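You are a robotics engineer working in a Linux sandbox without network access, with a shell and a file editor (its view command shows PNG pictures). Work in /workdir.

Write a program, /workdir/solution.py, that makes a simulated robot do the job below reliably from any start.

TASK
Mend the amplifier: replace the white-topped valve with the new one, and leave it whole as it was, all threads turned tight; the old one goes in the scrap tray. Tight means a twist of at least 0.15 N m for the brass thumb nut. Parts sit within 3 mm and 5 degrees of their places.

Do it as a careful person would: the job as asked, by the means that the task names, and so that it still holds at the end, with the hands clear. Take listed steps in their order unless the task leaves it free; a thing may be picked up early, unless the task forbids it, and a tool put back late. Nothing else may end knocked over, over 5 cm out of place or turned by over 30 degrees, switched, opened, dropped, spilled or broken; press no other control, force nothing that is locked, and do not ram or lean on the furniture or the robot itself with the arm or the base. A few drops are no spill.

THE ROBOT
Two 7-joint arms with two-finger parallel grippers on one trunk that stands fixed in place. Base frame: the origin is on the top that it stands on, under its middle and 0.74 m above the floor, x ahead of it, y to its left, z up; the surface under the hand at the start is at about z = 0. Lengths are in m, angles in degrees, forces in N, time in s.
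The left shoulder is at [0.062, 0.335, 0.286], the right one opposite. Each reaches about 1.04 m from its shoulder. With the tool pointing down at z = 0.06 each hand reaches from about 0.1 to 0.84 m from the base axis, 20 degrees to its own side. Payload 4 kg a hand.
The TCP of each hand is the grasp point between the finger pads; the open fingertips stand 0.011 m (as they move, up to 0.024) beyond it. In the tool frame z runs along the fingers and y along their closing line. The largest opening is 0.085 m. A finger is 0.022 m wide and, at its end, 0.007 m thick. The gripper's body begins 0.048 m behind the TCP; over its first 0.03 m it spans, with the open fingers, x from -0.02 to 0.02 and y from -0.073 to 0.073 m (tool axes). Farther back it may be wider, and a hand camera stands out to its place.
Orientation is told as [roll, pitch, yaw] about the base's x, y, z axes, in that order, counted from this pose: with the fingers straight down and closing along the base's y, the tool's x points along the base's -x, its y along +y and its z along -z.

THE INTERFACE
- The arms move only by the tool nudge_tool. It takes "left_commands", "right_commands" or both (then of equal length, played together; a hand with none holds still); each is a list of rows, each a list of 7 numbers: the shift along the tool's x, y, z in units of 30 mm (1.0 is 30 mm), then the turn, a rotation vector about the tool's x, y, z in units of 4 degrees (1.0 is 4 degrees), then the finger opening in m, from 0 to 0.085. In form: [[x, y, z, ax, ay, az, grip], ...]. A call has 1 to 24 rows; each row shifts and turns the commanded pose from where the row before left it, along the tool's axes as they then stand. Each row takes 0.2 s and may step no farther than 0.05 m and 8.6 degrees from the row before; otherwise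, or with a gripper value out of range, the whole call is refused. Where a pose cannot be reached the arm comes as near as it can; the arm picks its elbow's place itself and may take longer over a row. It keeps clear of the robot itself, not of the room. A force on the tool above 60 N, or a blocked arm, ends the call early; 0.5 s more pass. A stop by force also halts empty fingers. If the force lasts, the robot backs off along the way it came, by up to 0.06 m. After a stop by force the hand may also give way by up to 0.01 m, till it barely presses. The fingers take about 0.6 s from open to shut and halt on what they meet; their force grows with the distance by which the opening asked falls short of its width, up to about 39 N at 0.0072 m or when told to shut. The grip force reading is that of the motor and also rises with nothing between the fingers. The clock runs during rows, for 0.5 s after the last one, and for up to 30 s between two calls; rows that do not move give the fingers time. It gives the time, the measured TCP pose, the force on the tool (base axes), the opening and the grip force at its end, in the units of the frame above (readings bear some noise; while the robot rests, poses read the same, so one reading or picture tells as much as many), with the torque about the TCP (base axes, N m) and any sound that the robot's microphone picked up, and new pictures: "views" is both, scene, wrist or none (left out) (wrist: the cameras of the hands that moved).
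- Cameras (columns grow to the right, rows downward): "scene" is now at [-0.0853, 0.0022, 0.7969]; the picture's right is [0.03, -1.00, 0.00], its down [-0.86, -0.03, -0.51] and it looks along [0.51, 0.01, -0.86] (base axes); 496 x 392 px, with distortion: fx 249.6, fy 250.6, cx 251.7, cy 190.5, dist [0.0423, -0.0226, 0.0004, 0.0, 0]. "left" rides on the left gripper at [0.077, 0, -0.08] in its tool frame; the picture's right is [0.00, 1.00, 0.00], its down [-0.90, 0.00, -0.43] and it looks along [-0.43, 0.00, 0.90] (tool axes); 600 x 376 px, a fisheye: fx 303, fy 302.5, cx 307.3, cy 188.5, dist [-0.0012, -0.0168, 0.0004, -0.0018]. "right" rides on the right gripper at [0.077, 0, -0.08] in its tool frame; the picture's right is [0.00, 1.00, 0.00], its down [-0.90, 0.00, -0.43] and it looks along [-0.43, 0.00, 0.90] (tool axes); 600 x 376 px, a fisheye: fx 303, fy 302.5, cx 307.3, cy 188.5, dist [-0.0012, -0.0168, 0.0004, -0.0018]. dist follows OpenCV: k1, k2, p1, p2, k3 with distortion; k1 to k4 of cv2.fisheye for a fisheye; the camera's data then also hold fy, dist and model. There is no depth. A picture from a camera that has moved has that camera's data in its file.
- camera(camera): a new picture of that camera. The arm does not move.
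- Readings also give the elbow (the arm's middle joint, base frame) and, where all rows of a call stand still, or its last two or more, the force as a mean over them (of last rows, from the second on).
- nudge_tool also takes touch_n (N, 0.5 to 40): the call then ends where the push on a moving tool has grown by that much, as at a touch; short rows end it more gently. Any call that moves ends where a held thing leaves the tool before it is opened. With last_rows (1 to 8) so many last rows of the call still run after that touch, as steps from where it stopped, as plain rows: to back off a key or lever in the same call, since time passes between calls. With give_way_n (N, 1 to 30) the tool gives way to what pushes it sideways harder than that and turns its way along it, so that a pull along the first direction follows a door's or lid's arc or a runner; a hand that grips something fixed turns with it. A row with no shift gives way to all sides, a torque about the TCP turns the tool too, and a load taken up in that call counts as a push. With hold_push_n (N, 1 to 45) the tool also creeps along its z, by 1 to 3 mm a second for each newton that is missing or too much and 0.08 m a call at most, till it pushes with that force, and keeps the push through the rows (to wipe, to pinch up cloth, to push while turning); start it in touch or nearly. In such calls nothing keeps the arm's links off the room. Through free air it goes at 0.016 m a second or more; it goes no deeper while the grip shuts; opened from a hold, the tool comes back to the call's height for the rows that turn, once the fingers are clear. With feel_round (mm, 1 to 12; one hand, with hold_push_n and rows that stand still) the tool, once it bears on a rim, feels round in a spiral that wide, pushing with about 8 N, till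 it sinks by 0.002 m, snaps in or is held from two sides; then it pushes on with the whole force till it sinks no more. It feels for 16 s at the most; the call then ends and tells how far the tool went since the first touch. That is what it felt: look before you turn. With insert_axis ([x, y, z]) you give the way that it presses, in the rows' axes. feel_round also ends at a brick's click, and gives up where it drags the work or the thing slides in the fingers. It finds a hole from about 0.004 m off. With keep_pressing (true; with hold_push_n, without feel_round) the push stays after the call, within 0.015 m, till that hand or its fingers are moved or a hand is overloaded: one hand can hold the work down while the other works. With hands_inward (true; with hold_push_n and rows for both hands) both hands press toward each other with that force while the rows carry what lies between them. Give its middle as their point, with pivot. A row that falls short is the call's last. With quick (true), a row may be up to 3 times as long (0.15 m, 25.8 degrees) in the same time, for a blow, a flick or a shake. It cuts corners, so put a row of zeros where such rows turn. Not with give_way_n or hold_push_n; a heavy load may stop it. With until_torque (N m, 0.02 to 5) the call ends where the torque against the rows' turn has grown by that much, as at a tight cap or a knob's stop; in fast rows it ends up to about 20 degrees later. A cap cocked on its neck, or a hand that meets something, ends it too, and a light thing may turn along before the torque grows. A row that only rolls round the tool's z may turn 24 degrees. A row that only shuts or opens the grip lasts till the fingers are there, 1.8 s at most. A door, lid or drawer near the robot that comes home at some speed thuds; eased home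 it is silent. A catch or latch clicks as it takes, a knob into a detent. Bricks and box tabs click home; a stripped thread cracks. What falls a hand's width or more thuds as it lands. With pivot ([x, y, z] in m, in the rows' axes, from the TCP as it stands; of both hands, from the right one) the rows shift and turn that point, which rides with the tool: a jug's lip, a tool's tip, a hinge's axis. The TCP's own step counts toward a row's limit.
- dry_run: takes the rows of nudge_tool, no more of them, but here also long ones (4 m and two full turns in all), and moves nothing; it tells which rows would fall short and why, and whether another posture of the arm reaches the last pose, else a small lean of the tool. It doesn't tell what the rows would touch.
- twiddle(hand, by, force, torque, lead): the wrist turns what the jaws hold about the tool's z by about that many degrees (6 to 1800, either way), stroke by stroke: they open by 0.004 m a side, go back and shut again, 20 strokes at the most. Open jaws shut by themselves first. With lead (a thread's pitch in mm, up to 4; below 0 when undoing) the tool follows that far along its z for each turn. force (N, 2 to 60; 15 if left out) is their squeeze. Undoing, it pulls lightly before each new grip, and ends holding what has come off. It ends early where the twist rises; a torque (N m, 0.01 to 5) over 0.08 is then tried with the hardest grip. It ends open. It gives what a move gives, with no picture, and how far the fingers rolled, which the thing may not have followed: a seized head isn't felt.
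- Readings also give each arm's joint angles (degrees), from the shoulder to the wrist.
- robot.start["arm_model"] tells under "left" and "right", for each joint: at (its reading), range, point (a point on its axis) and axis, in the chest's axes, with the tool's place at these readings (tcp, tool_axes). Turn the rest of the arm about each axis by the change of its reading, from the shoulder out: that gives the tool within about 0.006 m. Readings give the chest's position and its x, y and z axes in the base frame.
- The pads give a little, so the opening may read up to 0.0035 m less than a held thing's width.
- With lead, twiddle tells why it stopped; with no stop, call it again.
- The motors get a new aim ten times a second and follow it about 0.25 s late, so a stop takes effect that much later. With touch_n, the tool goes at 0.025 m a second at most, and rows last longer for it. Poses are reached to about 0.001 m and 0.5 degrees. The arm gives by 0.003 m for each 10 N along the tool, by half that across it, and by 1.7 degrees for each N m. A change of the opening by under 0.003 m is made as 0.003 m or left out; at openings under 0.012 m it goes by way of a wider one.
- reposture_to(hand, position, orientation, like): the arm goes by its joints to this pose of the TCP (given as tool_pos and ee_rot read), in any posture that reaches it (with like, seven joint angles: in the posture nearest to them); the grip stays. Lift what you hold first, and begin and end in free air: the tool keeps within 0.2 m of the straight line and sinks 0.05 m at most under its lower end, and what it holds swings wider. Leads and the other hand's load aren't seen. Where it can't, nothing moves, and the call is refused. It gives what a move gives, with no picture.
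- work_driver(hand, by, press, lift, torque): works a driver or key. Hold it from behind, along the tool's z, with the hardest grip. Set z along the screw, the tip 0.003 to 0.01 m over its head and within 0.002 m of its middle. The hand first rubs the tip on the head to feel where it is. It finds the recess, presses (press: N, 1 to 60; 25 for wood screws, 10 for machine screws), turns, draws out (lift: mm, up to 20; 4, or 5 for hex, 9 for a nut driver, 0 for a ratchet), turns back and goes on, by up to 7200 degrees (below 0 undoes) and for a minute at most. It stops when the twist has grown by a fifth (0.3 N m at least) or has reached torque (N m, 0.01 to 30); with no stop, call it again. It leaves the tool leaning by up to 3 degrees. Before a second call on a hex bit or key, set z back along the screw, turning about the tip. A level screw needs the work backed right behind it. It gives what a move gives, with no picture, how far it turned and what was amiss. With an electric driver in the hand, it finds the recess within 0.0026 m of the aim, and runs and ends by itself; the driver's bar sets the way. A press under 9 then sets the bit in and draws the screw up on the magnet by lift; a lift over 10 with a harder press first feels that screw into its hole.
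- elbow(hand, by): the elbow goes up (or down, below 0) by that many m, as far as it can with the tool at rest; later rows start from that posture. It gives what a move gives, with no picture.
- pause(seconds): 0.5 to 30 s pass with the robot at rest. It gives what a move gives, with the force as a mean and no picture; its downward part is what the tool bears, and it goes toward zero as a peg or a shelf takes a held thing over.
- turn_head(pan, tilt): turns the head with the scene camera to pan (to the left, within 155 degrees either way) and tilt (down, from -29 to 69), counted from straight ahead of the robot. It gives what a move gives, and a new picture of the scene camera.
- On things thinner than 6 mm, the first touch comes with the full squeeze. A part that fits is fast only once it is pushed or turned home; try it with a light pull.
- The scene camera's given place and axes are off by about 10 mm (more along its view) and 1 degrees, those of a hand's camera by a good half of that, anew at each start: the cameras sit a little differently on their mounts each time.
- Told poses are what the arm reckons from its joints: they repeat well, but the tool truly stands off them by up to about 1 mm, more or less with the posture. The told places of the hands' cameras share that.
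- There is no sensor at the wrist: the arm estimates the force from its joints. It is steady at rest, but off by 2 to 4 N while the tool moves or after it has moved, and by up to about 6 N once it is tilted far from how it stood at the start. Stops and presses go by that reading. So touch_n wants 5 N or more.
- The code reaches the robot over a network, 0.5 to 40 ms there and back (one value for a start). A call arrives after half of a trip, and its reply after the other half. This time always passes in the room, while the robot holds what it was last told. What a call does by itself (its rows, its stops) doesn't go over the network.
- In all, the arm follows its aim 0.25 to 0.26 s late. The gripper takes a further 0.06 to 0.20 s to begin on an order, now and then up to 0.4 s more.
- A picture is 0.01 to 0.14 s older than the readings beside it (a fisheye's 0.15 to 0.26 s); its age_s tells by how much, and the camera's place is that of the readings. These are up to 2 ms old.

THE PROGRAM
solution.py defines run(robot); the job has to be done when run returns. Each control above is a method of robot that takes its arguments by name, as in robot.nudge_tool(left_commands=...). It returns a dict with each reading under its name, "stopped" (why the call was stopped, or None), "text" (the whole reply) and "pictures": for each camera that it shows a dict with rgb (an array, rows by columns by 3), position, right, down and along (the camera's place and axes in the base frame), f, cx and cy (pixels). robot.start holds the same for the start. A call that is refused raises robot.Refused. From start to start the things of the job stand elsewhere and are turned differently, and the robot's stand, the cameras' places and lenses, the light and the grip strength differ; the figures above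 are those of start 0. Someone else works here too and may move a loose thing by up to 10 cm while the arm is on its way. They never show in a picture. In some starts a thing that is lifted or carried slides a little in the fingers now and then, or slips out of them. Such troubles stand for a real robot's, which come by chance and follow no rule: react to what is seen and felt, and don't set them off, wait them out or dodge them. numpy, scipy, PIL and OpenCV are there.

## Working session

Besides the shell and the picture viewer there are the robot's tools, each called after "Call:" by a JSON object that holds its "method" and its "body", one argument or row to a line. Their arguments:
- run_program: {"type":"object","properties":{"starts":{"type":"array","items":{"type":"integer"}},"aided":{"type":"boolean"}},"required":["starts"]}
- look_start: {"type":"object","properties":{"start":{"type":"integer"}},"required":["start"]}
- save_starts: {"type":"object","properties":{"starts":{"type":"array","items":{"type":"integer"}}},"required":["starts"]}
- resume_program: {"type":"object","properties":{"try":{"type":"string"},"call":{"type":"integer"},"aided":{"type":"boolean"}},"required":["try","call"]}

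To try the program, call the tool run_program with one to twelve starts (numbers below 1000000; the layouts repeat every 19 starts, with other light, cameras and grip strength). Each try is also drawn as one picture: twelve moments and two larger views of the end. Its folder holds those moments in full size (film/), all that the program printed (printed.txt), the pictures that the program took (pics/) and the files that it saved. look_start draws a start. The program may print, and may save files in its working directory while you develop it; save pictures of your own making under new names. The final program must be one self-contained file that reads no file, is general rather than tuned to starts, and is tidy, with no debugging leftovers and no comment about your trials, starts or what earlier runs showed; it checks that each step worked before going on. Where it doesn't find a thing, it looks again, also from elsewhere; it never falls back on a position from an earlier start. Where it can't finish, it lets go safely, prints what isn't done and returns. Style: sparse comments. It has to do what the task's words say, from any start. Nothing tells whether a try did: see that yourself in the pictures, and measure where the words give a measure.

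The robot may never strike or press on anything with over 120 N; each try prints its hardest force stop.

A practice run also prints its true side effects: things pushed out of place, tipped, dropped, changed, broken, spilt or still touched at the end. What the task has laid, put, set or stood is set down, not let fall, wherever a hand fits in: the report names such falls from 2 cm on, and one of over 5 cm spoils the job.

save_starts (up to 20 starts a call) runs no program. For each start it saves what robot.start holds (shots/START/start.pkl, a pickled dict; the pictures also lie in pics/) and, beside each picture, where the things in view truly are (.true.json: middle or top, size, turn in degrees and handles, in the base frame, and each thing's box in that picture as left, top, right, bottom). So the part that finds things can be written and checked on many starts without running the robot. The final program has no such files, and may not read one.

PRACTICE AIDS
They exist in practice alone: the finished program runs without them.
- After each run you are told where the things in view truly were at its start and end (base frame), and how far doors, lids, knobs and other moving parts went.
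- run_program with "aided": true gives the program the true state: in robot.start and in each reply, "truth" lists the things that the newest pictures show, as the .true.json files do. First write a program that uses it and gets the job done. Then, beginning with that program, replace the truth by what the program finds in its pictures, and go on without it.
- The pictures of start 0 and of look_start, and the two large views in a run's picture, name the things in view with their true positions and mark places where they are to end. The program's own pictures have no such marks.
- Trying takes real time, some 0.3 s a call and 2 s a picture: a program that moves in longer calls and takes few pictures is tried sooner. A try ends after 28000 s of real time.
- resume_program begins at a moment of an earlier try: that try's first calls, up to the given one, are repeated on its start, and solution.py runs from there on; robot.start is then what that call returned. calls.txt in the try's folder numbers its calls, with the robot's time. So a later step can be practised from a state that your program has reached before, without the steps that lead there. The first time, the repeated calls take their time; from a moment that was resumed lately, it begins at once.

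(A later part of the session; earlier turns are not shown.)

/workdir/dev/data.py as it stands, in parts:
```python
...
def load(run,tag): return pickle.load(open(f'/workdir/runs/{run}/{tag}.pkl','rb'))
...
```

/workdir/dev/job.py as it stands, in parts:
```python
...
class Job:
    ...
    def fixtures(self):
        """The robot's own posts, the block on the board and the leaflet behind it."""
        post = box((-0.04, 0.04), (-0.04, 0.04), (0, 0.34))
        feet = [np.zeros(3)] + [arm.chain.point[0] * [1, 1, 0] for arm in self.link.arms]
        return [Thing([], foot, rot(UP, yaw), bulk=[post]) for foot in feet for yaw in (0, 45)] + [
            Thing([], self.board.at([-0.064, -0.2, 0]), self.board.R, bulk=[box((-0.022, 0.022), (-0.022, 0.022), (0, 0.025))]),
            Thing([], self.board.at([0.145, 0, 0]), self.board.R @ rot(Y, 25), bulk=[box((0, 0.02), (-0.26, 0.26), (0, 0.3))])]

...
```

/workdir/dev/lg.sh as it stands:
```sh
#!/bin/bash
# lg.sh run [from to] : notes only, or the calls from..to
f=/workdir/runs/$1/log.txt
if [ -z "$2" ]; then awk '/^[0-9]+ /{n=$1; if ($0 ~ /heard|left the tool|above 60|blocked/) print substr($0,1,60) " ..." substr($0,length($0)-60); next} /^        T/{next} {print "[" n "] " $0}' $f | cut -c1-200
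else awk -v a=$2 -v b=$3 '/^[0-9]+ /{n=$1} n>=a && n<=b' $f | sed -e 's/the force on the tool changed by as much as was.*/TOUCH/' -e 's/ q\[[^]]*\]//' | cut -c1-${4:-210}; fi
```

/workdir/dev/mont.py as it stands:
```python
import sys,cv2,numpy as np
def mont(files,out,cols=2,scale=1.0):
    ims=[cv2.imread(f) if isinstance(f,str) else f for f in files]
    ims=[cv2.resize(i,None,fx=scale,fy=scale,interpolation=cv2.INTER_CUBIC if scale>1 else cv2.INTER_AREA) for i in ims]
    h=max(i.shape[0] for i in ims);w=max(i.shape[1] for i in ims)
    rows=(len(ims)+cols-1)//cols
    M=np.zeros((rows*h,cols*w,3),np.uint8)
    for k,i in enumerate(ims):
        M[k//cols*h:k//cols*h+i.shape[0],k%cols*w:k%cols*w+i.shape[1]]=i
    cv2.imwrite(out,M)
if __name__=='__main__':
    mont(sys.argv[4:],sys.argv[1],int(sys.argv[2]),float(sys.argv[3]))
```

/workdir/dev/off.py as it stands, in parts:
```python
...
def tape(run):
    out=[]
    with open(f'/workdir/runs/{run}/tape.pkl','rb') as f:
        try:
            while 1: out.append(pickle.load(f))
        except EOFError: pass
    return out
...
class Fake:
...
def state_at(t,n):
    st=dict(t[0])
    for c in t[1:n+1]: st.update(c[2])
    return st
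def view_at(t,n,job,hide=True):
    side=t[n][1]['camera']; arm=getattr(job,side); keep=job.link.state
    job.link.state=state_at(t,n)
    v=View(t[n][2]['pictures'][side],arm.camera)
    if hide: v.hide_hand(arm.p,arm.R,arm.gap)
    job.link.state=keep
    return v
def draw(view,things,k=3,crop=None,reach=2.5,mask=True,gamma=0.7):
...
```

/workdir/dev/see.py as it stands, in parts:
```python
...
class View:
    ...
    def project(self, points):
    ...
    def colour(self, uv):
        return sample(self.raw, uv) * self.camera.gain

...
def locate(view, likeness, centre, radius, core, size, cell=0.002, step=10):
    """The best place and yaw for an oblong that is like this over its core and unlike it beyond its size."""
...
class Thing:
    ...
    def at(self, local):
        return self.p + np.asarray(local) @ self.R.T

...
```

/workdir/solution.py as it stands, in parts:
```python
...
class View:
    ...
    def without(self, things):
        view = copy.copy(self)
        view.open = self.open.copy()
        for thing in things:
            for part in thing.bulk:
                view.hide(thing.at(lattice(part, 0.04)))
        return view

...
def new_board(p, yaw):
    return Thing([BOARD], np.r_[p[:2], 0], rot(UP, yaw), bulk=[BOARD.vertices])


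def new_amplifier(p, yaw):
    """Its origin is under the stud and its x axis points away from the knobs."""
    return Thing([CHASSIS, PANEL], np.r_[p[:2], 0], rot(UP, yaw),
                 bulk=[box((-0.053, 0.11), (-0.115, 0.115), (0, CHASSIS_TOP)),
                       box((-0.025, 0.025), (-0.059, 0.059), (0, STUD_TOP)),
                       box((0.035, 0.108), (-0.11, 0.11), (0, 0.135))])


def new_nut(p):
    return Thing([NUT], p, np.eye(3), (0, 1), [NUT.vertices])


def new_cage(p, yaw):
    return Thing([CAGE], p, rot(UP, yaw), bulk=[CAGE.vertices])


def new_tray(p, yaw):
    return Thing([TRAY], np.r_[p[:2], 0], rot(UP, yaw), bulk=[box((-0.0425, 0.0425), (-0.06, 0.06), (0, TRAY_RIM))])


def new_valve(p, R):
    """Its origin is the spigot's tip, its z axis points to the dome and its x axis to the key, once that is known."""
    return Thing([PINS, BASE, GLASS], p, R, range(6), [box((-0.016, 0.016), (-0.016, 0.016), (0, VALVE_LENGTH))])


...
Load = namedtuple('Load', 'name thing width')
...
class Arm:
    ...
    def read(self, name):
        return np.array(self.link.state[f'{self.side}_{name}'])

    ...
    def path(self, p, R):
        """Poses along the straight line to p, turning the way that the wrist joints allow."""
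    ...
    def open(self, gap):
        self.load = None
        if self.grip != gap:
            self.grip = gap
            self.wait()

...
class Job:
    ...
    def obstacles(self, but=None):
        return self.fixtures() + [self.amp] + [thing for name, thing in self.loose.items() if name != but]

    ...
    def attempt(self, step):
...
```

```bash
cd /workdir && awk '/^[0-9]+ /{n=$1} n>=262 && n<=278' runs/020_start6/log.txt | cut -c1-250;  awk '/^[0-9]+ /{n=$1} n>=166 && n<=190' runs/020_start7/log.txt | cut -c1-250;
```

```text
262  take_cage.sight_amplifier.look.picture L 
amp [ 0.2216 -0.0108  0.    ] 0.16731239727808775 [81, 55]
cage [ 0.2191 -0.0146  0.0679] 1.280358713776056 16
263 495.5 search.look_down.cross.travel L17  [351.0,177.5,209.5] [0.1,-0.2,151.4] F[-0.2,-1.4,-2.0] g55.9 q[13,11,-16,115,4,55,-3] 
264  search.look_down.look.picture L 
265 498.6 search.look_down.cross.travel L12  [170.8,-235.2,210.9] [0.2,0.0,100.9] F[0.3,-2.3,-1.8] g55.9 q[64,44,-30,64,21,77,-13] 
266  search.look_down.look.picture L 
267 500.1 search.look_down.cross.travel L4  [307.2,-232.5,211.1] [0.4,0.1,113.3] F[-2.2,-1.9,-1.7] g55.9 q[56,49,-26,53,19,81,-10] 
268  search.look_down.look.picture L 
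269 502.8 search.look_down.cross.travel L10  [215.6,120.2,209.6] [0.1,0.3,125.9] F[-0.2,0.6,-3.3] g55.9 q[25,2,-29,125,1,53,-0] 
270  search.look_down.look.picture L 
271 504.6 search.look_down.cross.travel L5  [361.1,221.5,208.5] [0.4,0.1,159.3] F[-0.4,-0.6,-1.5] g55.9 q[8,9,-12,117,2,54,-1] 
272  search.look_down.look.picture L 
273 505.7 search.look_down.cross.travel L2  [316.1,177.3,209.7] [0.1,0.2,148.4] F[-0.6,-1.6,-2.3] g55.9 q[14,7,-18,120,2,54,-2] 
274  search.look_down.look.picture L 
275 509.1 search.look_down.cross.travel L13  [170.2,-272.5,210.6] [0.1,0.1,102.0] F[0.7,0.0,-1.2] g55.9 q[68,49,-29,54,22,82,-13] left hand out of reach, approached as far as the arm can: row 13 (row 13: the arm would meet the other arm; short by 0.0
276 509.9 look_down.cross.travel.arrive L1  [170.4,-272.4,210.9] [0.1,0.1,102.0] F[0.6,-0.1,-1.2] g55.9 q[68,49,-29,54,22,82,-13] left hand out of reach, approached as far as the arm can: row 1 (row 1: the arm would meet the other arm; short by 0.031
277 510.6 look_down.cross.travel.arrive L1  [170.4,-272.4,210.9] [0.1,0.1,102.0] F[0.7,0.0,-1.2] g55.9 q[68,49,-29,54,22,82,-13] left hand out of reach, approached as far as the arm can: row 1 (row 1: the arm would meet the other arm; short by 0.032 
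278 511.4 look_down.cross.travel.arrive L1  [170.4,-272.4,210.8] [0.1,0.1,102.0] F[0.7,-0.2,-1.4] g55.9 q[68,49,-29,54,22,82,-13] left hand out of reach, approached as far as the arm can: row 1 (row 1: the arm would meet the other arm; short by 0.032
TROUBLE the left hand did not get where it was sent
166  scrap_old_valve.look.picture R 
167 332.7 look_down.cross.rise.move R5  [240.3,262.5,210.7] [0.2,0.1,-90.6] F[-0.2,0.0,-0.2] g40.3 q[73,47,1,52,-1,80,17] 
168 335.2 search.look_down.cross.travel R10  [237.0,-137.1,212.1] [-0.1,0.2,-131.4] F[-0.7,1.8,0.2] g40.3 q[59,1,12,125,-0,54,2] 
169  search.look_down.look.picture R 
top level new valve 56.071335
found new valve [ 0.1814 -0.2032  0.0247] -62.8466255916662 -62.8466255916662
170 337.8 use.park.rise.move R3  [236.9,-136.6,262.6] [0.1,0.0,-131.2] F[0.1,-0.8,-0.7] g40.3 q[59,-3,11,119,1,65,0] 
171 339.2 take_lying_valve.use.park.swing R {'like': '[50,-3,0,108,0,75,0]'} [240.0,-113.6,315.3] [-0.2,0.0,-129.7] F[1.7,-0.2,-1.0] g40.3 q[50,-3,-0,108,-0,75,1] 
172 342.6 take_lying_valve.use.park.swing R {'like': '[20,-28,0,48,0,105,1]'} [213.2,-273.4,775.4] [0.6,54.8,-158.9] F[-0.1,1.6,0.6] g40.3 q[20,-28,0,48,-0,105,1] 
173 343.5 take_valve.take_lying_valve.open.wait L1  [212.8,272.5,775.2] [45.9,-34.2,-81.6] F[0.4,-0.6,3.8] g44.0 q[18,-28,1,48,-2,105,-132] 
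174 347.2 take_valve.take_lying_valve.cross.swing L {'like': '[50,-3,0,108,0,75,-72]'} [239.9,113.6,314.7] [-0.1,0.2,-158.0] F[1.0,2.4,0.0] g44.0 q[43,-3,-7,108,-0,75,-72] 
175 352.6 take_valve.take_lying_valve.cross.travel L24  [176.5,-84.7,243.2] [-7.5,-12.0,20.9] F[-1.0,-0.7,1.1] g44.0 q[61,20,-30,100,27,63,58] 
176 355.3 take_valve.take_lying_valve.cross.travel L11  [147.7,-176.1,211.0] [12.5,-15.3,-67.0] F[0.3,0.4,2.4] g44.0 q[63,33,-43,93,47,64,123] 
177 357.1 take_valve.take_lying_valve.cross.travel L3  [148.2,-176.6,105.1] [12.4,-15.4,-66.8] F[-0.6,-1.2,0.3] g44.0 q[67,42,-37,100,57,52,110] 
178  take_valve.take_lying_valve.look.picture L 
TROUBLE the new valve is not where it was
179 359.3 recover L4  [133.3,-168.5,152.2] [12.5,-15.4,-66.8] F[0.6,-1.1,-1.3] g44.0 q[66,37,-40,99,52,57,114] 
180 360.5 look_down.cross.rise.move L3  [133.0,-167.6,209.5] [12.4,-15.4,-66.8] F[-0.4,0.9,0.2] g44.0 q[64,33,-44,95,47,64,120] 
181 364.0 search.look_down.cross.travel L23  [166.4,-204.8,209.6] [-6.4,-5.2,40.6] F[0.6,-0.5,0.9] g44.0 q[70,37,-24,77,24,69,42] left hand out of reach, approached as far as the arm can: row 15 (row 15: the arm would meet the other arm; short by 0.0
182 364.9 look_down.cross.travel.arrive L8  [169.5,-208.4,209.2] [-5.9,-3.9,50.1] F[-0.4,0.1,1.1] g44.0 q[70,38,-22,74,21,70,35] left hand out of reach, approached as far as the arm can: row 2 (row 2: the arm would meet the other arm; short by 0.003 
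183 365.6 look_down.cross.travel.arrive L7  [169.3,-208.5,209.2] [-5.9,-3.9,50.1] F[-0.3,0.2,1.1] g44.0 q[70,38,-22,75,21,70,35] left hand out of reach, approached as far as the arm can: row 1 (row 1: the arm would meet the other arm; short by 0.004 
184 366.3 look_down.cross.travel.arrive L7  [169.3,-208.5,209.2] [-5.9,-3.9,50.1] F[-0.4,0.2,1.2] g44.0 q[70,38,-22,75,21,70,35] left hand out of reach, approached as far as the arm can: row 1 (row 1: the arm would meet the other arm; short by 0.004 
TROUBLE the left hand did not get where it was sent
185 367.7 recover L4  [162.7,-207.7,259.1] [-6.0,-3.8,50.1] F[1.4,0.4,0.3] g44.0 q[71,35,-22,69,20,77,36] 
186 369.6 search.look_down.cross.travel L7  [187.2,-227.2,210.2] [0.1,0.1,102.6] F[1.3,-1.7,-0.4] g44.0 q[72,40,-11,66,7,74,-4] 
187  search.look_down.look.picture L 
top level new valve 35.557644
found new valve [ 0.1821 -0.2038  0.0247] -57.79819222905125 -57.79819222905124
188 376.0 take_valve.take_lying_valve.cross.travel L22  [154.0,-173.9,210.5] [6.2,-15.6,-59.8] F[-0.5,-0.4,1.6] g44.0 q[58,33,-45,94,44,60,120] 
189 377.1 take_valve.take_lying_valve.cross.travel L3  [153.4,-174.1,104.8] [6.2,-15.5,-59.7] F[-2.7,-1.1,-0.2] g44.0 q[63,40,-36,102,54,47,109] 
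190  take_valve.take_lying_valve.look.picture L 
TROUBLE the new valve is not where it was
cpu 6.415733337
```

```bash
cd /workdir && awk '/^[0-9]+ /{n=$1} n>=166 && n<=196' runs/020_start8/log.txt | cut -c1-250;  grep -n -B8 -A6 "slipped" runs/020_start9/log.txt | cut -c1-230
```

```text
166 333.1 lay_down.set_down.back_off.move R5  [239.3,259.6,101.0] [0.3,0.1,-90.1] F[0.2,1.1,-1.3] g40.1 q[74,52,2,63,-1,65,18] 
167  scrap_old_valve.look.picture R 
168 334.6 look_down.cross.rise.move R5  [239.6,259.0,210.1] [0.2,0.0,-90.1] F[0.8,1.1,-1.0] g40.1 q[73,47,1,54,-0,80,17] 
169 337.9 search.look_down.cross.travel R10  [229.4,-128.0,209.0] [-0.1,0.1,-128.8] F[-0.2,1.4,-0.7] g40.1 q[60,1,11,126,-0,53,2] 
170  search.look_down.look.picture R 
top level new valve 33.02072
found new valve [ 0.1545 -0.221   0.0208] 138.43038908790334 -41.569610912096664
171 340.0 use.park.rise.move R3  [230.0,-128.2,259.8] [-0.1,0.2,-128.8] F[0.1,1.1,-2.3] g40.1 q[60,-3,10,119,0,64,1] 
172 341.4 take_lying_valve.use.park.swing R {'like': '[50,-3,0,108,0,75,1]'} [240.2,-113.1,315.0] [-0.1,0.1,-128.8] F[0.7,0.6,-0.9] g40.1 q[48,-3,-2,108,-0,75,2] 
173 344.7 take_lying_valve.use.park.swing R {'like': '[20,-28,0,48,0,105,2]'} [212.5,-272.4,775.1] [2.1,55.1,-157.6] F[1.7,1.8,-0.1] g40.1 q[20,-28,-0,48,1,105,1] 
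174 346.1 take_valve.take_lying_valve.open.wait L1  [213.3,272.9,775.1] [45.9,-34.4,-81.5] F[-0.4,-2.9,-1.5] g43.5 q[18,-28,1,48,-2,105,-132] 
175 349.8 take_valve.take_lying_valve.cross.swing L {'like': '[50,-3,0,108,0,75,-72]'} [239.4,113.1,314.5] [0.0,0.0,-157.7] F[0.0,-1.7,-1.0] g43.5 q[43,-3,-7,108,-0,75,-72] 
176 355.1 take_valve.take_lying_valve.cross.travel L24  [153.0,-117.2,236.2] [-9.1,-8.0,20.6] F[0.0,-0.2,-0.6] g43.5 q[62,22,-31,97,26,60,57] 
177 357.2 take_valve.take_lying_valve.cross.travel L8  [124.2,-193.9,210.3] [-0.1,-15.5,-41.8] F[0.3,-0.9,-1.5] g43.5 q[64,34,-41,90,40,60,104] 
178 358.6 take_valve.take_lying_valve.cross.travel L3  [124.2,-194.0,97.8] [0.0,-15.6,-41.7] F[0.1,-1.7,0.1] g43.5 q[68,42,-34,99,51,46,92] 
179  take_valve.take_lying_valve.look.picture L 
top level new valve 89.935135
valve [ 0.1561 -0.2181  0.0213] -39.113891605728426
180 360.3 fit_new_valve.take_valve.take_lying_valve.move L1  [134.8,-200.1,70.4] [0.0,-10.7,-39.2] F[-0.8,-1.8,-1.0] g43.5 q[65,47,-35,94,47,48,96] 
181 361.1 take_valve.take_lying_valve.move.arrive L1  [135.3,-201.2,70.3] [0.0,-10.7,-39.2] F[-0.2,-1.0,-0.5] g43.5 q[65,47,-35,94,47,48,96] 
182 363.6 fit_new_valve.take_valve.take_lying_valve.feel L10 {'touch_n': 7} [141.3,-205.7,30.4] [0.0,-10.6,-39.2] F[-0.1,-0.8,0.3] g43.5 q[66,51,-32,94,51,44,94] 
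183 364.8 take_lying_valve.take.shut.wait L1  [141.3,-205.6,30.7] [0.0,-10.7,-39.2] F[-0.4,-0.8,0.4] g32.5 q[66,51,-32,94,51,44,94] 
        T valve [156,-218,21] 137.0 78
184 366.1 take_valve.take_lying_valve.back_off.move L4  [135.2,-201.3,69.8] [0.0,-10.6,-39.2] F[0.1,-2.2,-2.8] g32.5 q[65,47,-35,94,47,48,96] 
        T valve [150,-214,60] 137.0 78
185 367.4 present.cross.rise.move L7  [135.6,-200.9,161.1] [-0.1,-10.7,-39.2] F[0.3,-1.8,-1.7] g0.0 q[62,40,-41,89,40,59,104] stopped in row 4 (left hand): the held thing left the tool; the commanded pose is now the measured one
        T valve [81,-248,15] 104.0 93
TROUBLE the new valve slipped out of the left hand
186 368.7 recover L4  [128.6,-195.2,211.1] [-0.1,-10.7,-39.2] F[-1.1,-1.4,-2.2] g0.0 q[61,36,-44,85,37,65,106] 
        T valve [81,-248,15] 105.0 93
187 369.8 recover.open.wait L1  [128.1,-195.3,209.8] [-0.1,-10.7,-39.2] F[-1.2,-1.0,-2.2] g44.8 q[61,36,-43,86,37,65,106] 
188 372.1 search.look_down.cross.travel L18  [140.6,-215.4,209.9] [-4.9,-2.9,26.8] F[-1.1,-0.1,0.5] g44.8 q[68,38,-29,76,24,68,54] left hand out of reach, approached as far as the arm can: row 9 (row 9: the arm would meet the other arm; short by 0.00
189 372.9 look_down.cross.travel.arrive L9  [140.7,-215.3,210.3] [-5.0,-3.0,26.7] F[-1.0,-0.1,0.6] g44.8 q[68,38,-29,76,24,68,54] left hand out of reach, approached as far as the arm can: row 1 (row 1: the arm would meet the other arm; short by 0.003
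190 373.6 look_down.cross.travel.arrive L9  [140.7,-215.3,210.3] [-5.0,-3.0,26.7] F[-1.2,-0.2,0.6] g44.8 q[68,38,-29,76,24,68,54] left hand out of reach, approached as far as the arm can: row 1 (row 1: the arm would meet the other arm; short by 0.003
191 374.3 look_down.cross.travel.arrive L9  [140.7,-215.3,210.3] [-4.9,-3.0,26.7] F[-1.1,-0.1,0.5] g44.8 q[68,38,-29,76,24,68,54] left hand out of reach, approached as far as the arm can: row 1 (row 1: the arm would meet the other arm; short by 0.003
TROUBLE the left hand did not get where it was sent
192 375.6 recover L4  [135.9,-212.5,260.3] [-5.0,-2.9,26.7] F[-0.6,-1.0,-3.1] g44.8 q[68,35,-30,71,22,76,55] 
193 376.7 search.look_down.cross.travel L10  [140.6,-218.4,248.1] [-4.3,-1.1,44.3] F[-0.2,-1.4,0.0] g44.8 q[70,36,-26,70,20,75,40] left hand out of reach, approached as far as the arm can: row 3 (row 3: the arm would meet the other arm; short by 0.00
194 377.4 look_down.cross.travel.arrive L7  [140.6,-218.4,247.8] [-4.3,-1.1,44.3] F[-0.1,-1.5,-0.1] g44.8 q[70,36,-26,70,20,75,40] left hand out of reach, approached as far as the arm can: row 1 (row 1: the arm would meet the other arm; short by 0.00
195 378.2 look_down.cross.travel.arrive L7  [140.6,-218.4,248.0] [-4.3,-1.1,44.3] F[-0.2,-1.5,-0.1] g44.8 q[70,36,-26,70,20,75,40] left hand out of reach, approached as far as the arm can: row 1 (row 1: the arm would meet the other arm; short by 0.00
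196 378.9 look_down.cross.travel.arrive L7  [140.6,-218.4,247.9] [-4.3,-1.1,44.3] F[-0.2,-1.5,-0.1] g44.8 q[70,36,-26,70,20,75,40] left hand out of reach, approached as far as the arm can: row 1 (row 1: the arm would meet the other arm; short by 0.00
TROUBLE the left hand did not get where it was sent
cpu 5.322868728
113-82 178.2 remove_nut.take_nut.unscrew L1  [219.8,-8.4,175.1] [-0.3,0.0,-17.3] F[-0.2,-4.3,-1.2] g25.2 q[46,20,-24,111,10,51,122] 
114-83 183.3 take_nut.unscrew.stroke.spin L23  [220.6,-7.1,175.5] [0.3,-0.2,-112.7] F[1.1,-3.1,-1.4] g25.2 q[92,20,36,113,-15,52,-116] 
115-        T brass thumb nut [221,-8,156] 126.0 1
116-84 185.6 remove_nut.take_nut.unscrew.feel L9 {'touch_n': 7} [219.7,-6.4,184.6] [0.2,-0.1,-112.9] F[0.1,-1.3,-0.9] g25.2 q[92,19,36,112,-14,53,-117] 
117-        T brass thumb nut [220,-7,165] 125.0 0
118-85 186.9 take_nut.unscrew.back_off.move L4  [219.9,-7.0,204.8] [0.1,-0.1,-113.0] F[0.3,0.0,-2.0] g21.6 q[93,17,36,110,-12,57,-118] 
119-        T brass thumb nut [221,-9,156] 130.0 0
120-86 187.3 set_down.cross.rise.move L1  [220.0,-7.0,204.5] [0.1,-0.1,-113.0] F[0.3,-0.1,-1.9] g0.0 q[93,17,36,110,-12,57,-118] stopped in row 1 (left hand): the held thing left the tool; the commanded pose is now the measured on
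121:TROUBLE the nut slipped out of the left hand
122-87 188.6 recover L4  [219.5,-6.5,254.4] [0.1,-0.2,-113.0] F[-0.7,-0.8,-1.6] g0.0 q[94,13,37,104,-9,65,-122] 
123-88 189.7 recover.open.wait L1  [219.5,-6.6,254.2] [0.1,-0.1,-113.0] F[-0.6,-0.8,-1.5] g44.8 q[94,13,37,104,-9,65,-122] 
124-89 194.0 free_spot.look_down.cross.travel L18  [306.5,-232.5,240.0] [0.2,-0.3,113.2] F[-0.2,-0.4,1.2] g44.8 q[68,46,5,49,-4,85,2] 
125-90  free_spot.look_down.look.picture L 
126-91 196.9 take_nut.sight_amplifier.cross.travel L12  [220.1,-6.7,210.8] [-0.3,0.1,25.0] F[-0.4,-0.6,0.1] g44.8 q[51,16,-17,108,6,57,85] 
127-92 197.7 take_nut.sight_amplifier.cross.travel L1  [220.1,-6.2,210.1] [-0.2,0.1,25.2] F[0.4,-1.3,-0.8] g44.8 q[51,16,-17,108,5,57,85] 
--
284-198 384.9 take_valve.take_lying_valve.move.arrive L1  [259.4,-350.4,67.7] [0.0,14.4,76.3] F[-0.8,-0.4,-1.0] g43.9 q[61,62,-24,56,17,54,24] 
285-199 387.6 fit_new_valve.take_valve.take_lying_valve.feel L11 {'touch_n': 7} [257.2,-359.5,29.5] [0.0,14.4,76.3] F[-1.1,0.4,0.4] g43.9 q[62,65,-24,55,17,51,24] 
286-200 389.0 take_lying_valve.take.shut.wait L1  [257.2,-359.5,29.6] [0.0,14.4,76.3] F[-1.3,0.4,0.9] g32.0 q[62,65,-24,55,17,51,24] 
287-        T valve [261,-344,15] 158.0 94
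288-201 390.3 take_valve.take_lying_valve.back_off.move L4  [259.5,-350.0,68.2] [0.0,14.4,76.3] F[-0.9,-0.8,-2.2] g32.0 q[60,61,-24,56,17,53,24] 
289-        T valve [263,-335,54] 158.0 94
290-202 392.1 present.cross.rise.move L7  [259.1,-350.3,221.2] [0.0,14.3,76.2] F[-0.4,-1.1,-0.3] g0.0 q[62,54,-26,42,14,74,26] heard: thud | stopped in row 7 (left hand): the held thing left the tool; the commanded pose is now the
291-        T valve [263,-384,15] 150.0 93
292:TROUBLE the new valve slipped out of the left hand
293-203 393.6 recover L4  [262.3,-338.2,269.4] [0.0,14.4,76.3] F[-0.9,0.6,-1.6] g0.0 q[62,51,-26,38,14,80,26] 
294-        T valve [261,-382,15] 150.0 92
295-204 394.7 recover.open.wait L1  [262.3,-338.3,269.3] [0.0,14.4,76.3] F[-0.7,0.7,-1.8] g44.8 q[62,51,-26,38,14,80,26] 
296-205 396.2 search.look_down.cross.travel L5  [246.0,-282.6,210.0] [0.2,0.0,106.9] F[-0.4,-0.3,0.5] g44.8 q[67,52,-17,44,13,85,-6] 
297-206  search.look_down.look.picture L 
298-top level new valve 49.96387
```

```bash
cd /workdir && cat > dev/rp.py <<'EOF'
# replay helpers: the job object of a run as it stood at a call, using that run's own solution
exec(open('/workdir/dev/off.py').read())
import os,glob
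note=lambda *a:None
def job_at(run,n):
    src=open(f'/workdir/runs/{run}/solution.py').read() if os.path.exists(f'/workdir/runs/{run}/solution.py') else open(f'/workdir/dev/hist/{run[:3]}.py').read()
    g={'note':lambda *a:None,'print':lambda *a:None}; exec(src.split('# ======== dev wrapper')[0],g)
    old=g['Job'](Fake(run,n))
    try:
        for st in ['survey','remove_nut','remove_cage','scrap_old_valve','fit_new_valve','refit_cage','refit_nut','finish']:
            old.attempt(getattr(old,st))
    except End: pass
    j=Job(Fake(run,n)); j.link.state=old.link.state
    j.board=new_board(old.board.p,old.board.yaw); j.amp=new_amplifier(old.amp.p,old.amp.yaw)
    for k in ('socket','cage_grip','nut_out'): setattr(j,k,getattr(old,k))
    def conv(name,t):
        new={'nut':lambda:new_nut(t.p),'cage':lambda:new_cage(t.p,0),'tray':lambda:new_tray(t.p,0)}.get(name,lambda:new_valve(t.p,t.R))()
        new.p,new.R=t.p,t.R
        return new
    j.loose={k:conv(k,t) for k,t in old.loose.items()}
    for a,b in zip(j.link.arms,old.link.arms):
        a.camera.mount,a.camera.gain=b.camera.mount,b.camera.gain
        if b.load: a.load=Load(b.load.name,conv(b.load.name,b.load.thing),b.load.width)
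    return j
def look_at(run,n,j=None):
    t=tape(run); j=j or job_at(run,n-1); arm=getattr(j,t[n][1]['camera']); j.link.state=state_at(t,n)
    v=view_at(t,n,j)
    return j,(v.without([arm.carried]) if arm.load else v)
def grid(ims,c):
    while len(ims)%c: ims.append(ims[0]*0)
    cv2.imwrite('/workdir/v/a.png',np.vstack([np.hstack(ims[i:i+c]) for i in range(0,len(ims),c)]))
EOF
mkdir -p dev/hist; cp solution.py dev/hist/020.py; ls runs/020_start4; dev/lg.sh 020_start11 | grep -v "ridge\|\] amp \[" | tail -22 | cut -c1-170; dev/lg.sh 020_start9 | grep -v "ridge\|\] amp \[" | tail -12 | cut -c1-170
cat > dev/t10.py <<'EOF'
exec(open('/workdir/dev/rp.py').read())
ims=[]
for run,n,name in (('020_start7',178,'new valve'),('020_start6',264,'cage'),('020_start6',161,'tray'),('020_start4',271,'cage'),('020_start4',267,'cage'),('020_start4',160,'tray')):
    j,v=look_at(run,n); v=v.without(j.obstacles(name))
    ims.append(draw(v,[j.loose[name]],1))
grid(ims,2)
EOF
python3 dev/t10.py
```

```text
calls.txt
film
film.png
log.txt
pics
printed.txt
solution.py
tape.pkl
[264] found cage [0.3554 0.1682 0.049 ] -0.5578128857256652 0.0
[268] close cage [0.3545 0.167  0.009 ] 5.401344687286106 11 (array([0.3772, 0.1392, 0.009 ]), np.float64(0.09812321929590277))
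[268] TROUBLE the cage is not where it was
[276] cage [ 0.2676 -0.0596  0.0683] -0.07663653314736033 26
[278] found cage [0.3771 0.1398 0.049 ] -0.8047742220294734 0.0
[281] close cage [0.3762 0.1386 0.009 ] 0.30782842158687723 78 (array([0.3545, 0.167 , 0.009 ]), np.float64(5.401344687286106))
[281] both cage [0.3763 0.1394 0.009 ] 0.06341248256415001
[292] amp still 48
[303] cage [ 0.2698 -0.0602  0.0653] 0.6495018191152503 189
[309] nut [ 0.2709 -0.0603  0.1498] 0
[317] found nut [ 0.3616 -0.2361  0.0155] 0.0 0.0
[321] close nut [ 0.3593 -0.2352  0.009 ] 0.0 12 (array([ 0.3607, -0.2367,  0.009 ]), np.float64(0.0))
[321] TROUBLE the nut is not where it was
[330] nut [ 0.2709 -0.06    0.1498] 0
[338] found nut [ 0.3584 -0.2374  0.0155] 0.0 0.0
[342] close nut [ 0.3607 -0.2396  0.009 ] 0.0 19 (array([ 0.3593, -0.2352,  0.009 ]), np.float64(0.0))
[342] both nut [ 0.3585 -0.2355  0.009 ] 0.0
348 600.1 sight_amplifier.cross.rise.move L7  [359.4,-235.3, ...ing left the tool; the commanded pose is now the measured one
[348] TROUBLE the nut slipped out of the left hand
[356] nut [ 0.2709 -0.0603  0.1498] 0
[386] TROUBLE the nut was not found
[386] cpu 10.019381073
[235] held [-0.0017  0.0005  0.0666] [ 0.0281 -0.0117 -0.9995] 74.6920534069077 55.065703445298205 [319, 81] [ 0.3294 -0.005   0.2663]
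[235] off 109.64293102510857
[259] held [-0.0008 -0.0001  0.0656] [ 0.0094 -0.0049 -0.9999] -114.50955612393666 334.0723280657194 [328, 62] [ 0.3309 -0.0068  0.2672]
[259] off 1.416931477934213
279 518.2 fit_new_valve.insert.wait R10 {'hold_push_n': 25}  ...] F[1.1,-4.0,23.7] g28.1 q[71,19,13,124,-7,38,38] heard: snap
[291] cage [ 0.22   -0.0086  0.0706] 0.7560490068824604 25
[307] TROUBLE the left hand did not get where it was sent
[314] cage [ 0.2198 -0.0081  0.0703] 0.7319504457036784 21
[330] TROUBLE the left hand did not get where it was sent
[337] cage [ 0.219  -0.008   0.0699] -0.22041984521852537 19
[353] TROUBLE the left hand did not get where it was sent
[353] cpu 10.57630238
```

View /workdir/v/a.png

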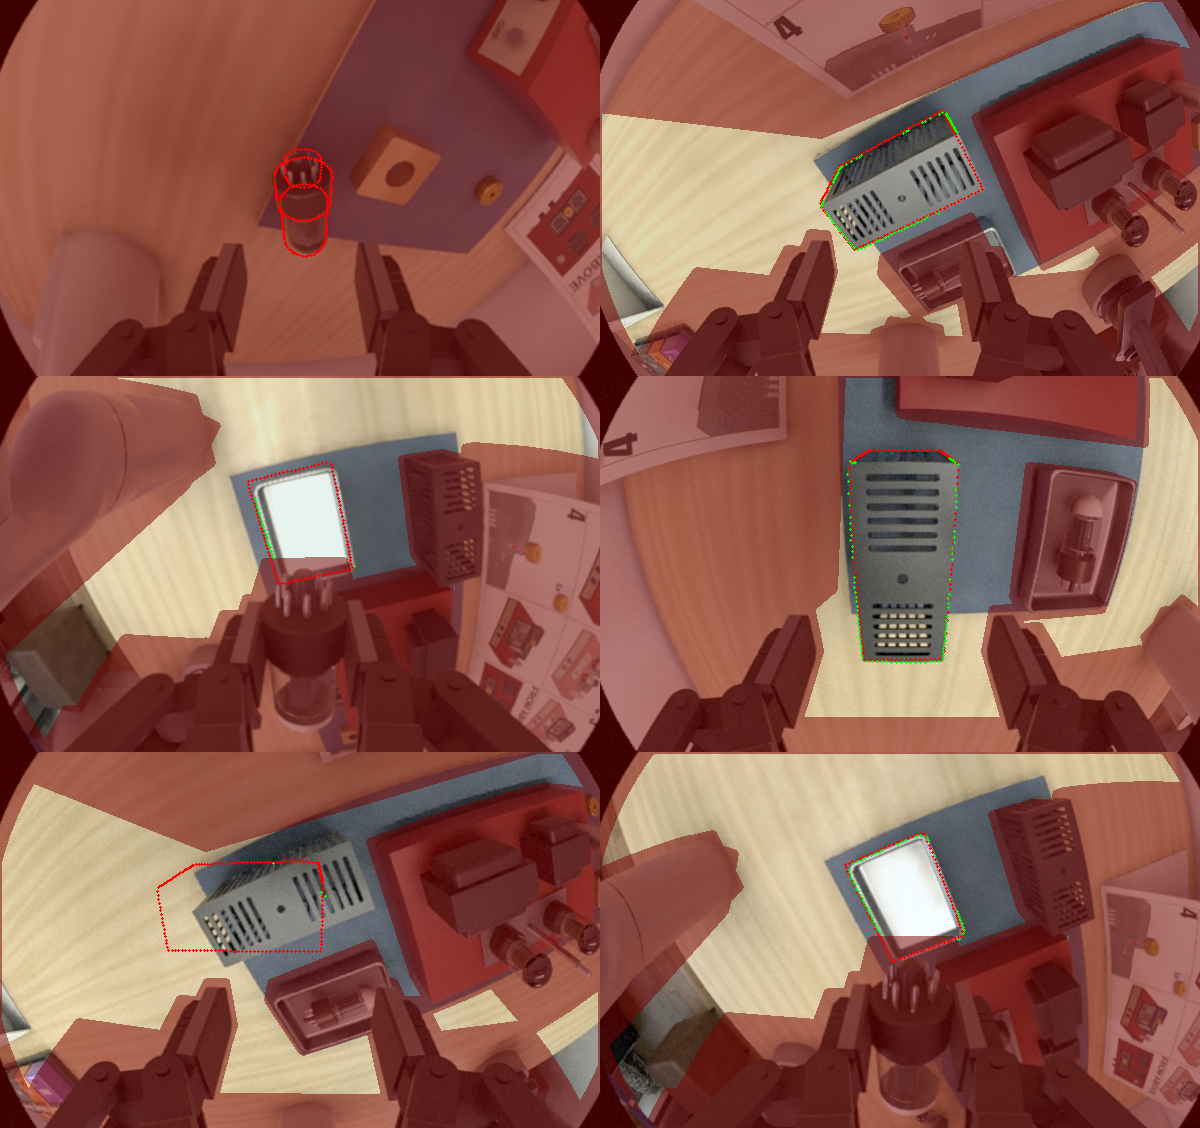

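```bash
cd /workdir && dev/lg.sh 020_start11 309 358 | grep "picture\| T brass\|found\|close" | cut -c1-100 | head -30
cat > dev/t10.py <<'EOF'
exec(open('/workdir/dev/rp.py').read())
ims=[]
t=tape('020_start11'); j=job_at('020_start11',309)
ns=[n for n in range(310,362) if t[n][0]=='camera']
nut=new_nut([0.360,-0.237,0.009])
for n in ns[:5]+ns[-2:]:
    _,v=look_at('020_start11',n,j); v=v.without(j.fixtures())
    print(n,v.colour(v.project(nut.at([[0.008,0,0.013],[0,0.008,0.013],[0.02,0,0]]))), locate(v,is_brass,nut.at([0,0,0.009]),0.05,(0.016,0.016),(0.036,0.036),step=45)[:2])
    ims.append(draw(v,[nut],4,(nut.p,37),gamma=1))
for run,n,p in (('020_start6',161,[0.185,0.195,0]),('020_start4',160,[0.285,0.195,0])):
    j,v=look_at(run,n); tr=new_tray(np.array(p),0)
    ims.append(cv2.resize(draw(v,[tr],3,(tr.middle,70),gamma=1),(296,296)))
grid(ims,3)
EOF
python3 dev/t10.py
```

```text
309  take_nut.sight_amplifier.look.picture L 
311  search.look_down.look.picture L 
313  search.look_down.look.picture L 
315  search.look_down.look.picture L 
317  search.look_down.look.picture L 
found nut [ 0.3616 -0.2361  0.0155] 0.0 0.0
321  take_nut.pick_up.look.picture L 
close nut [ 0.3593 -0.2352  0.009 ] 0.0 12 (array([ 0.3607, -0.2367,  0.009 ]), np.float64(0.0))
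327  take_nut.sight_amplifier.look.picture L 
330  take_nut.sight_amplifier.look.picture L 
332  search.look_down.look.picture L 
334  search.look_down.look.picture L 
336  search.look_down.look.picture L 
338  search.look_down.look.picture L 
found nut [ 0.3584 -0.2374  0.0155] 0.0 0.0
342  take_nut.pick_up.look.picture L 
close nut [ 0.3607 -0.2396  0.009 ] 0.0 19 (array([ 0.3593, -0.2352,  0.009 ]), np.float64(0.0))
        T brass thumb nut [360,-237,16] -99.0 0
        T brass thumb nut [360,-239,16] -93.0 0
353  take_nut.sight_amplifier.look.picture L 
356  take_nut.sight_amplifier.look.picture L 
358  search.look_down.look.picture L 
311 [[209.4189 222.0361 201.4236]
 [208.7759 222.0361 207.072 ]
 [ 55.8142  60.0804  65.2584]] (np.float32(0.15283628), array([ 0.3645, -0.2425,  0.018 ]))
313 [[150.4041 124.4327  45.7751]
 [146.8659 120.244   44.0631]
 [ 67.0928  69.24    69.5667]] (np.float32(0.980656), array([ 0.3605, -0.2385,  0.018 ]))
315 [[209.6504 221.7912 221.1656]
 [209.8819 221.9681 220.6995]
 [ 62.      66.8285  72.6068]] (np.float32(0.10746935), array([ 0.3645, -0.2425,  0.018 ]))
317 [[209.3611 219.9137 132.3813]
 [209.8819 222.0361 148.1621]
 [ 43.1145  45.1215  50.5684]] (np.float32(0.7036412), array([ 0.3685, -0.2365,  0.018 ]))
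321 [[209.8819 221.0021 110.6102]
 [209.8819 222.0361 156.6544]
 [ 39.9702  43.1555  50.0131]] (np.float32(0.68903285), array([ 0.3685, -0.2385,  0.018 ]))
358 [[209.8819 222.0361 220.5966]
 [209.8819 222.0361 214.914 ]
 [ 60.7719  65.3047  72.9016]] (np.float32(0.12108844), array([ 0.3605, -0.2465,  0.018 ]))
360 [[152.4216 127.9156  57.5261]
 [ 92.3522  83.8503  61.7487]
 [ 66.6684  71.291   75.4036]] (np.float32(0.99607056), array([ 0.3585, -0.2425,  0.018 ]))
```

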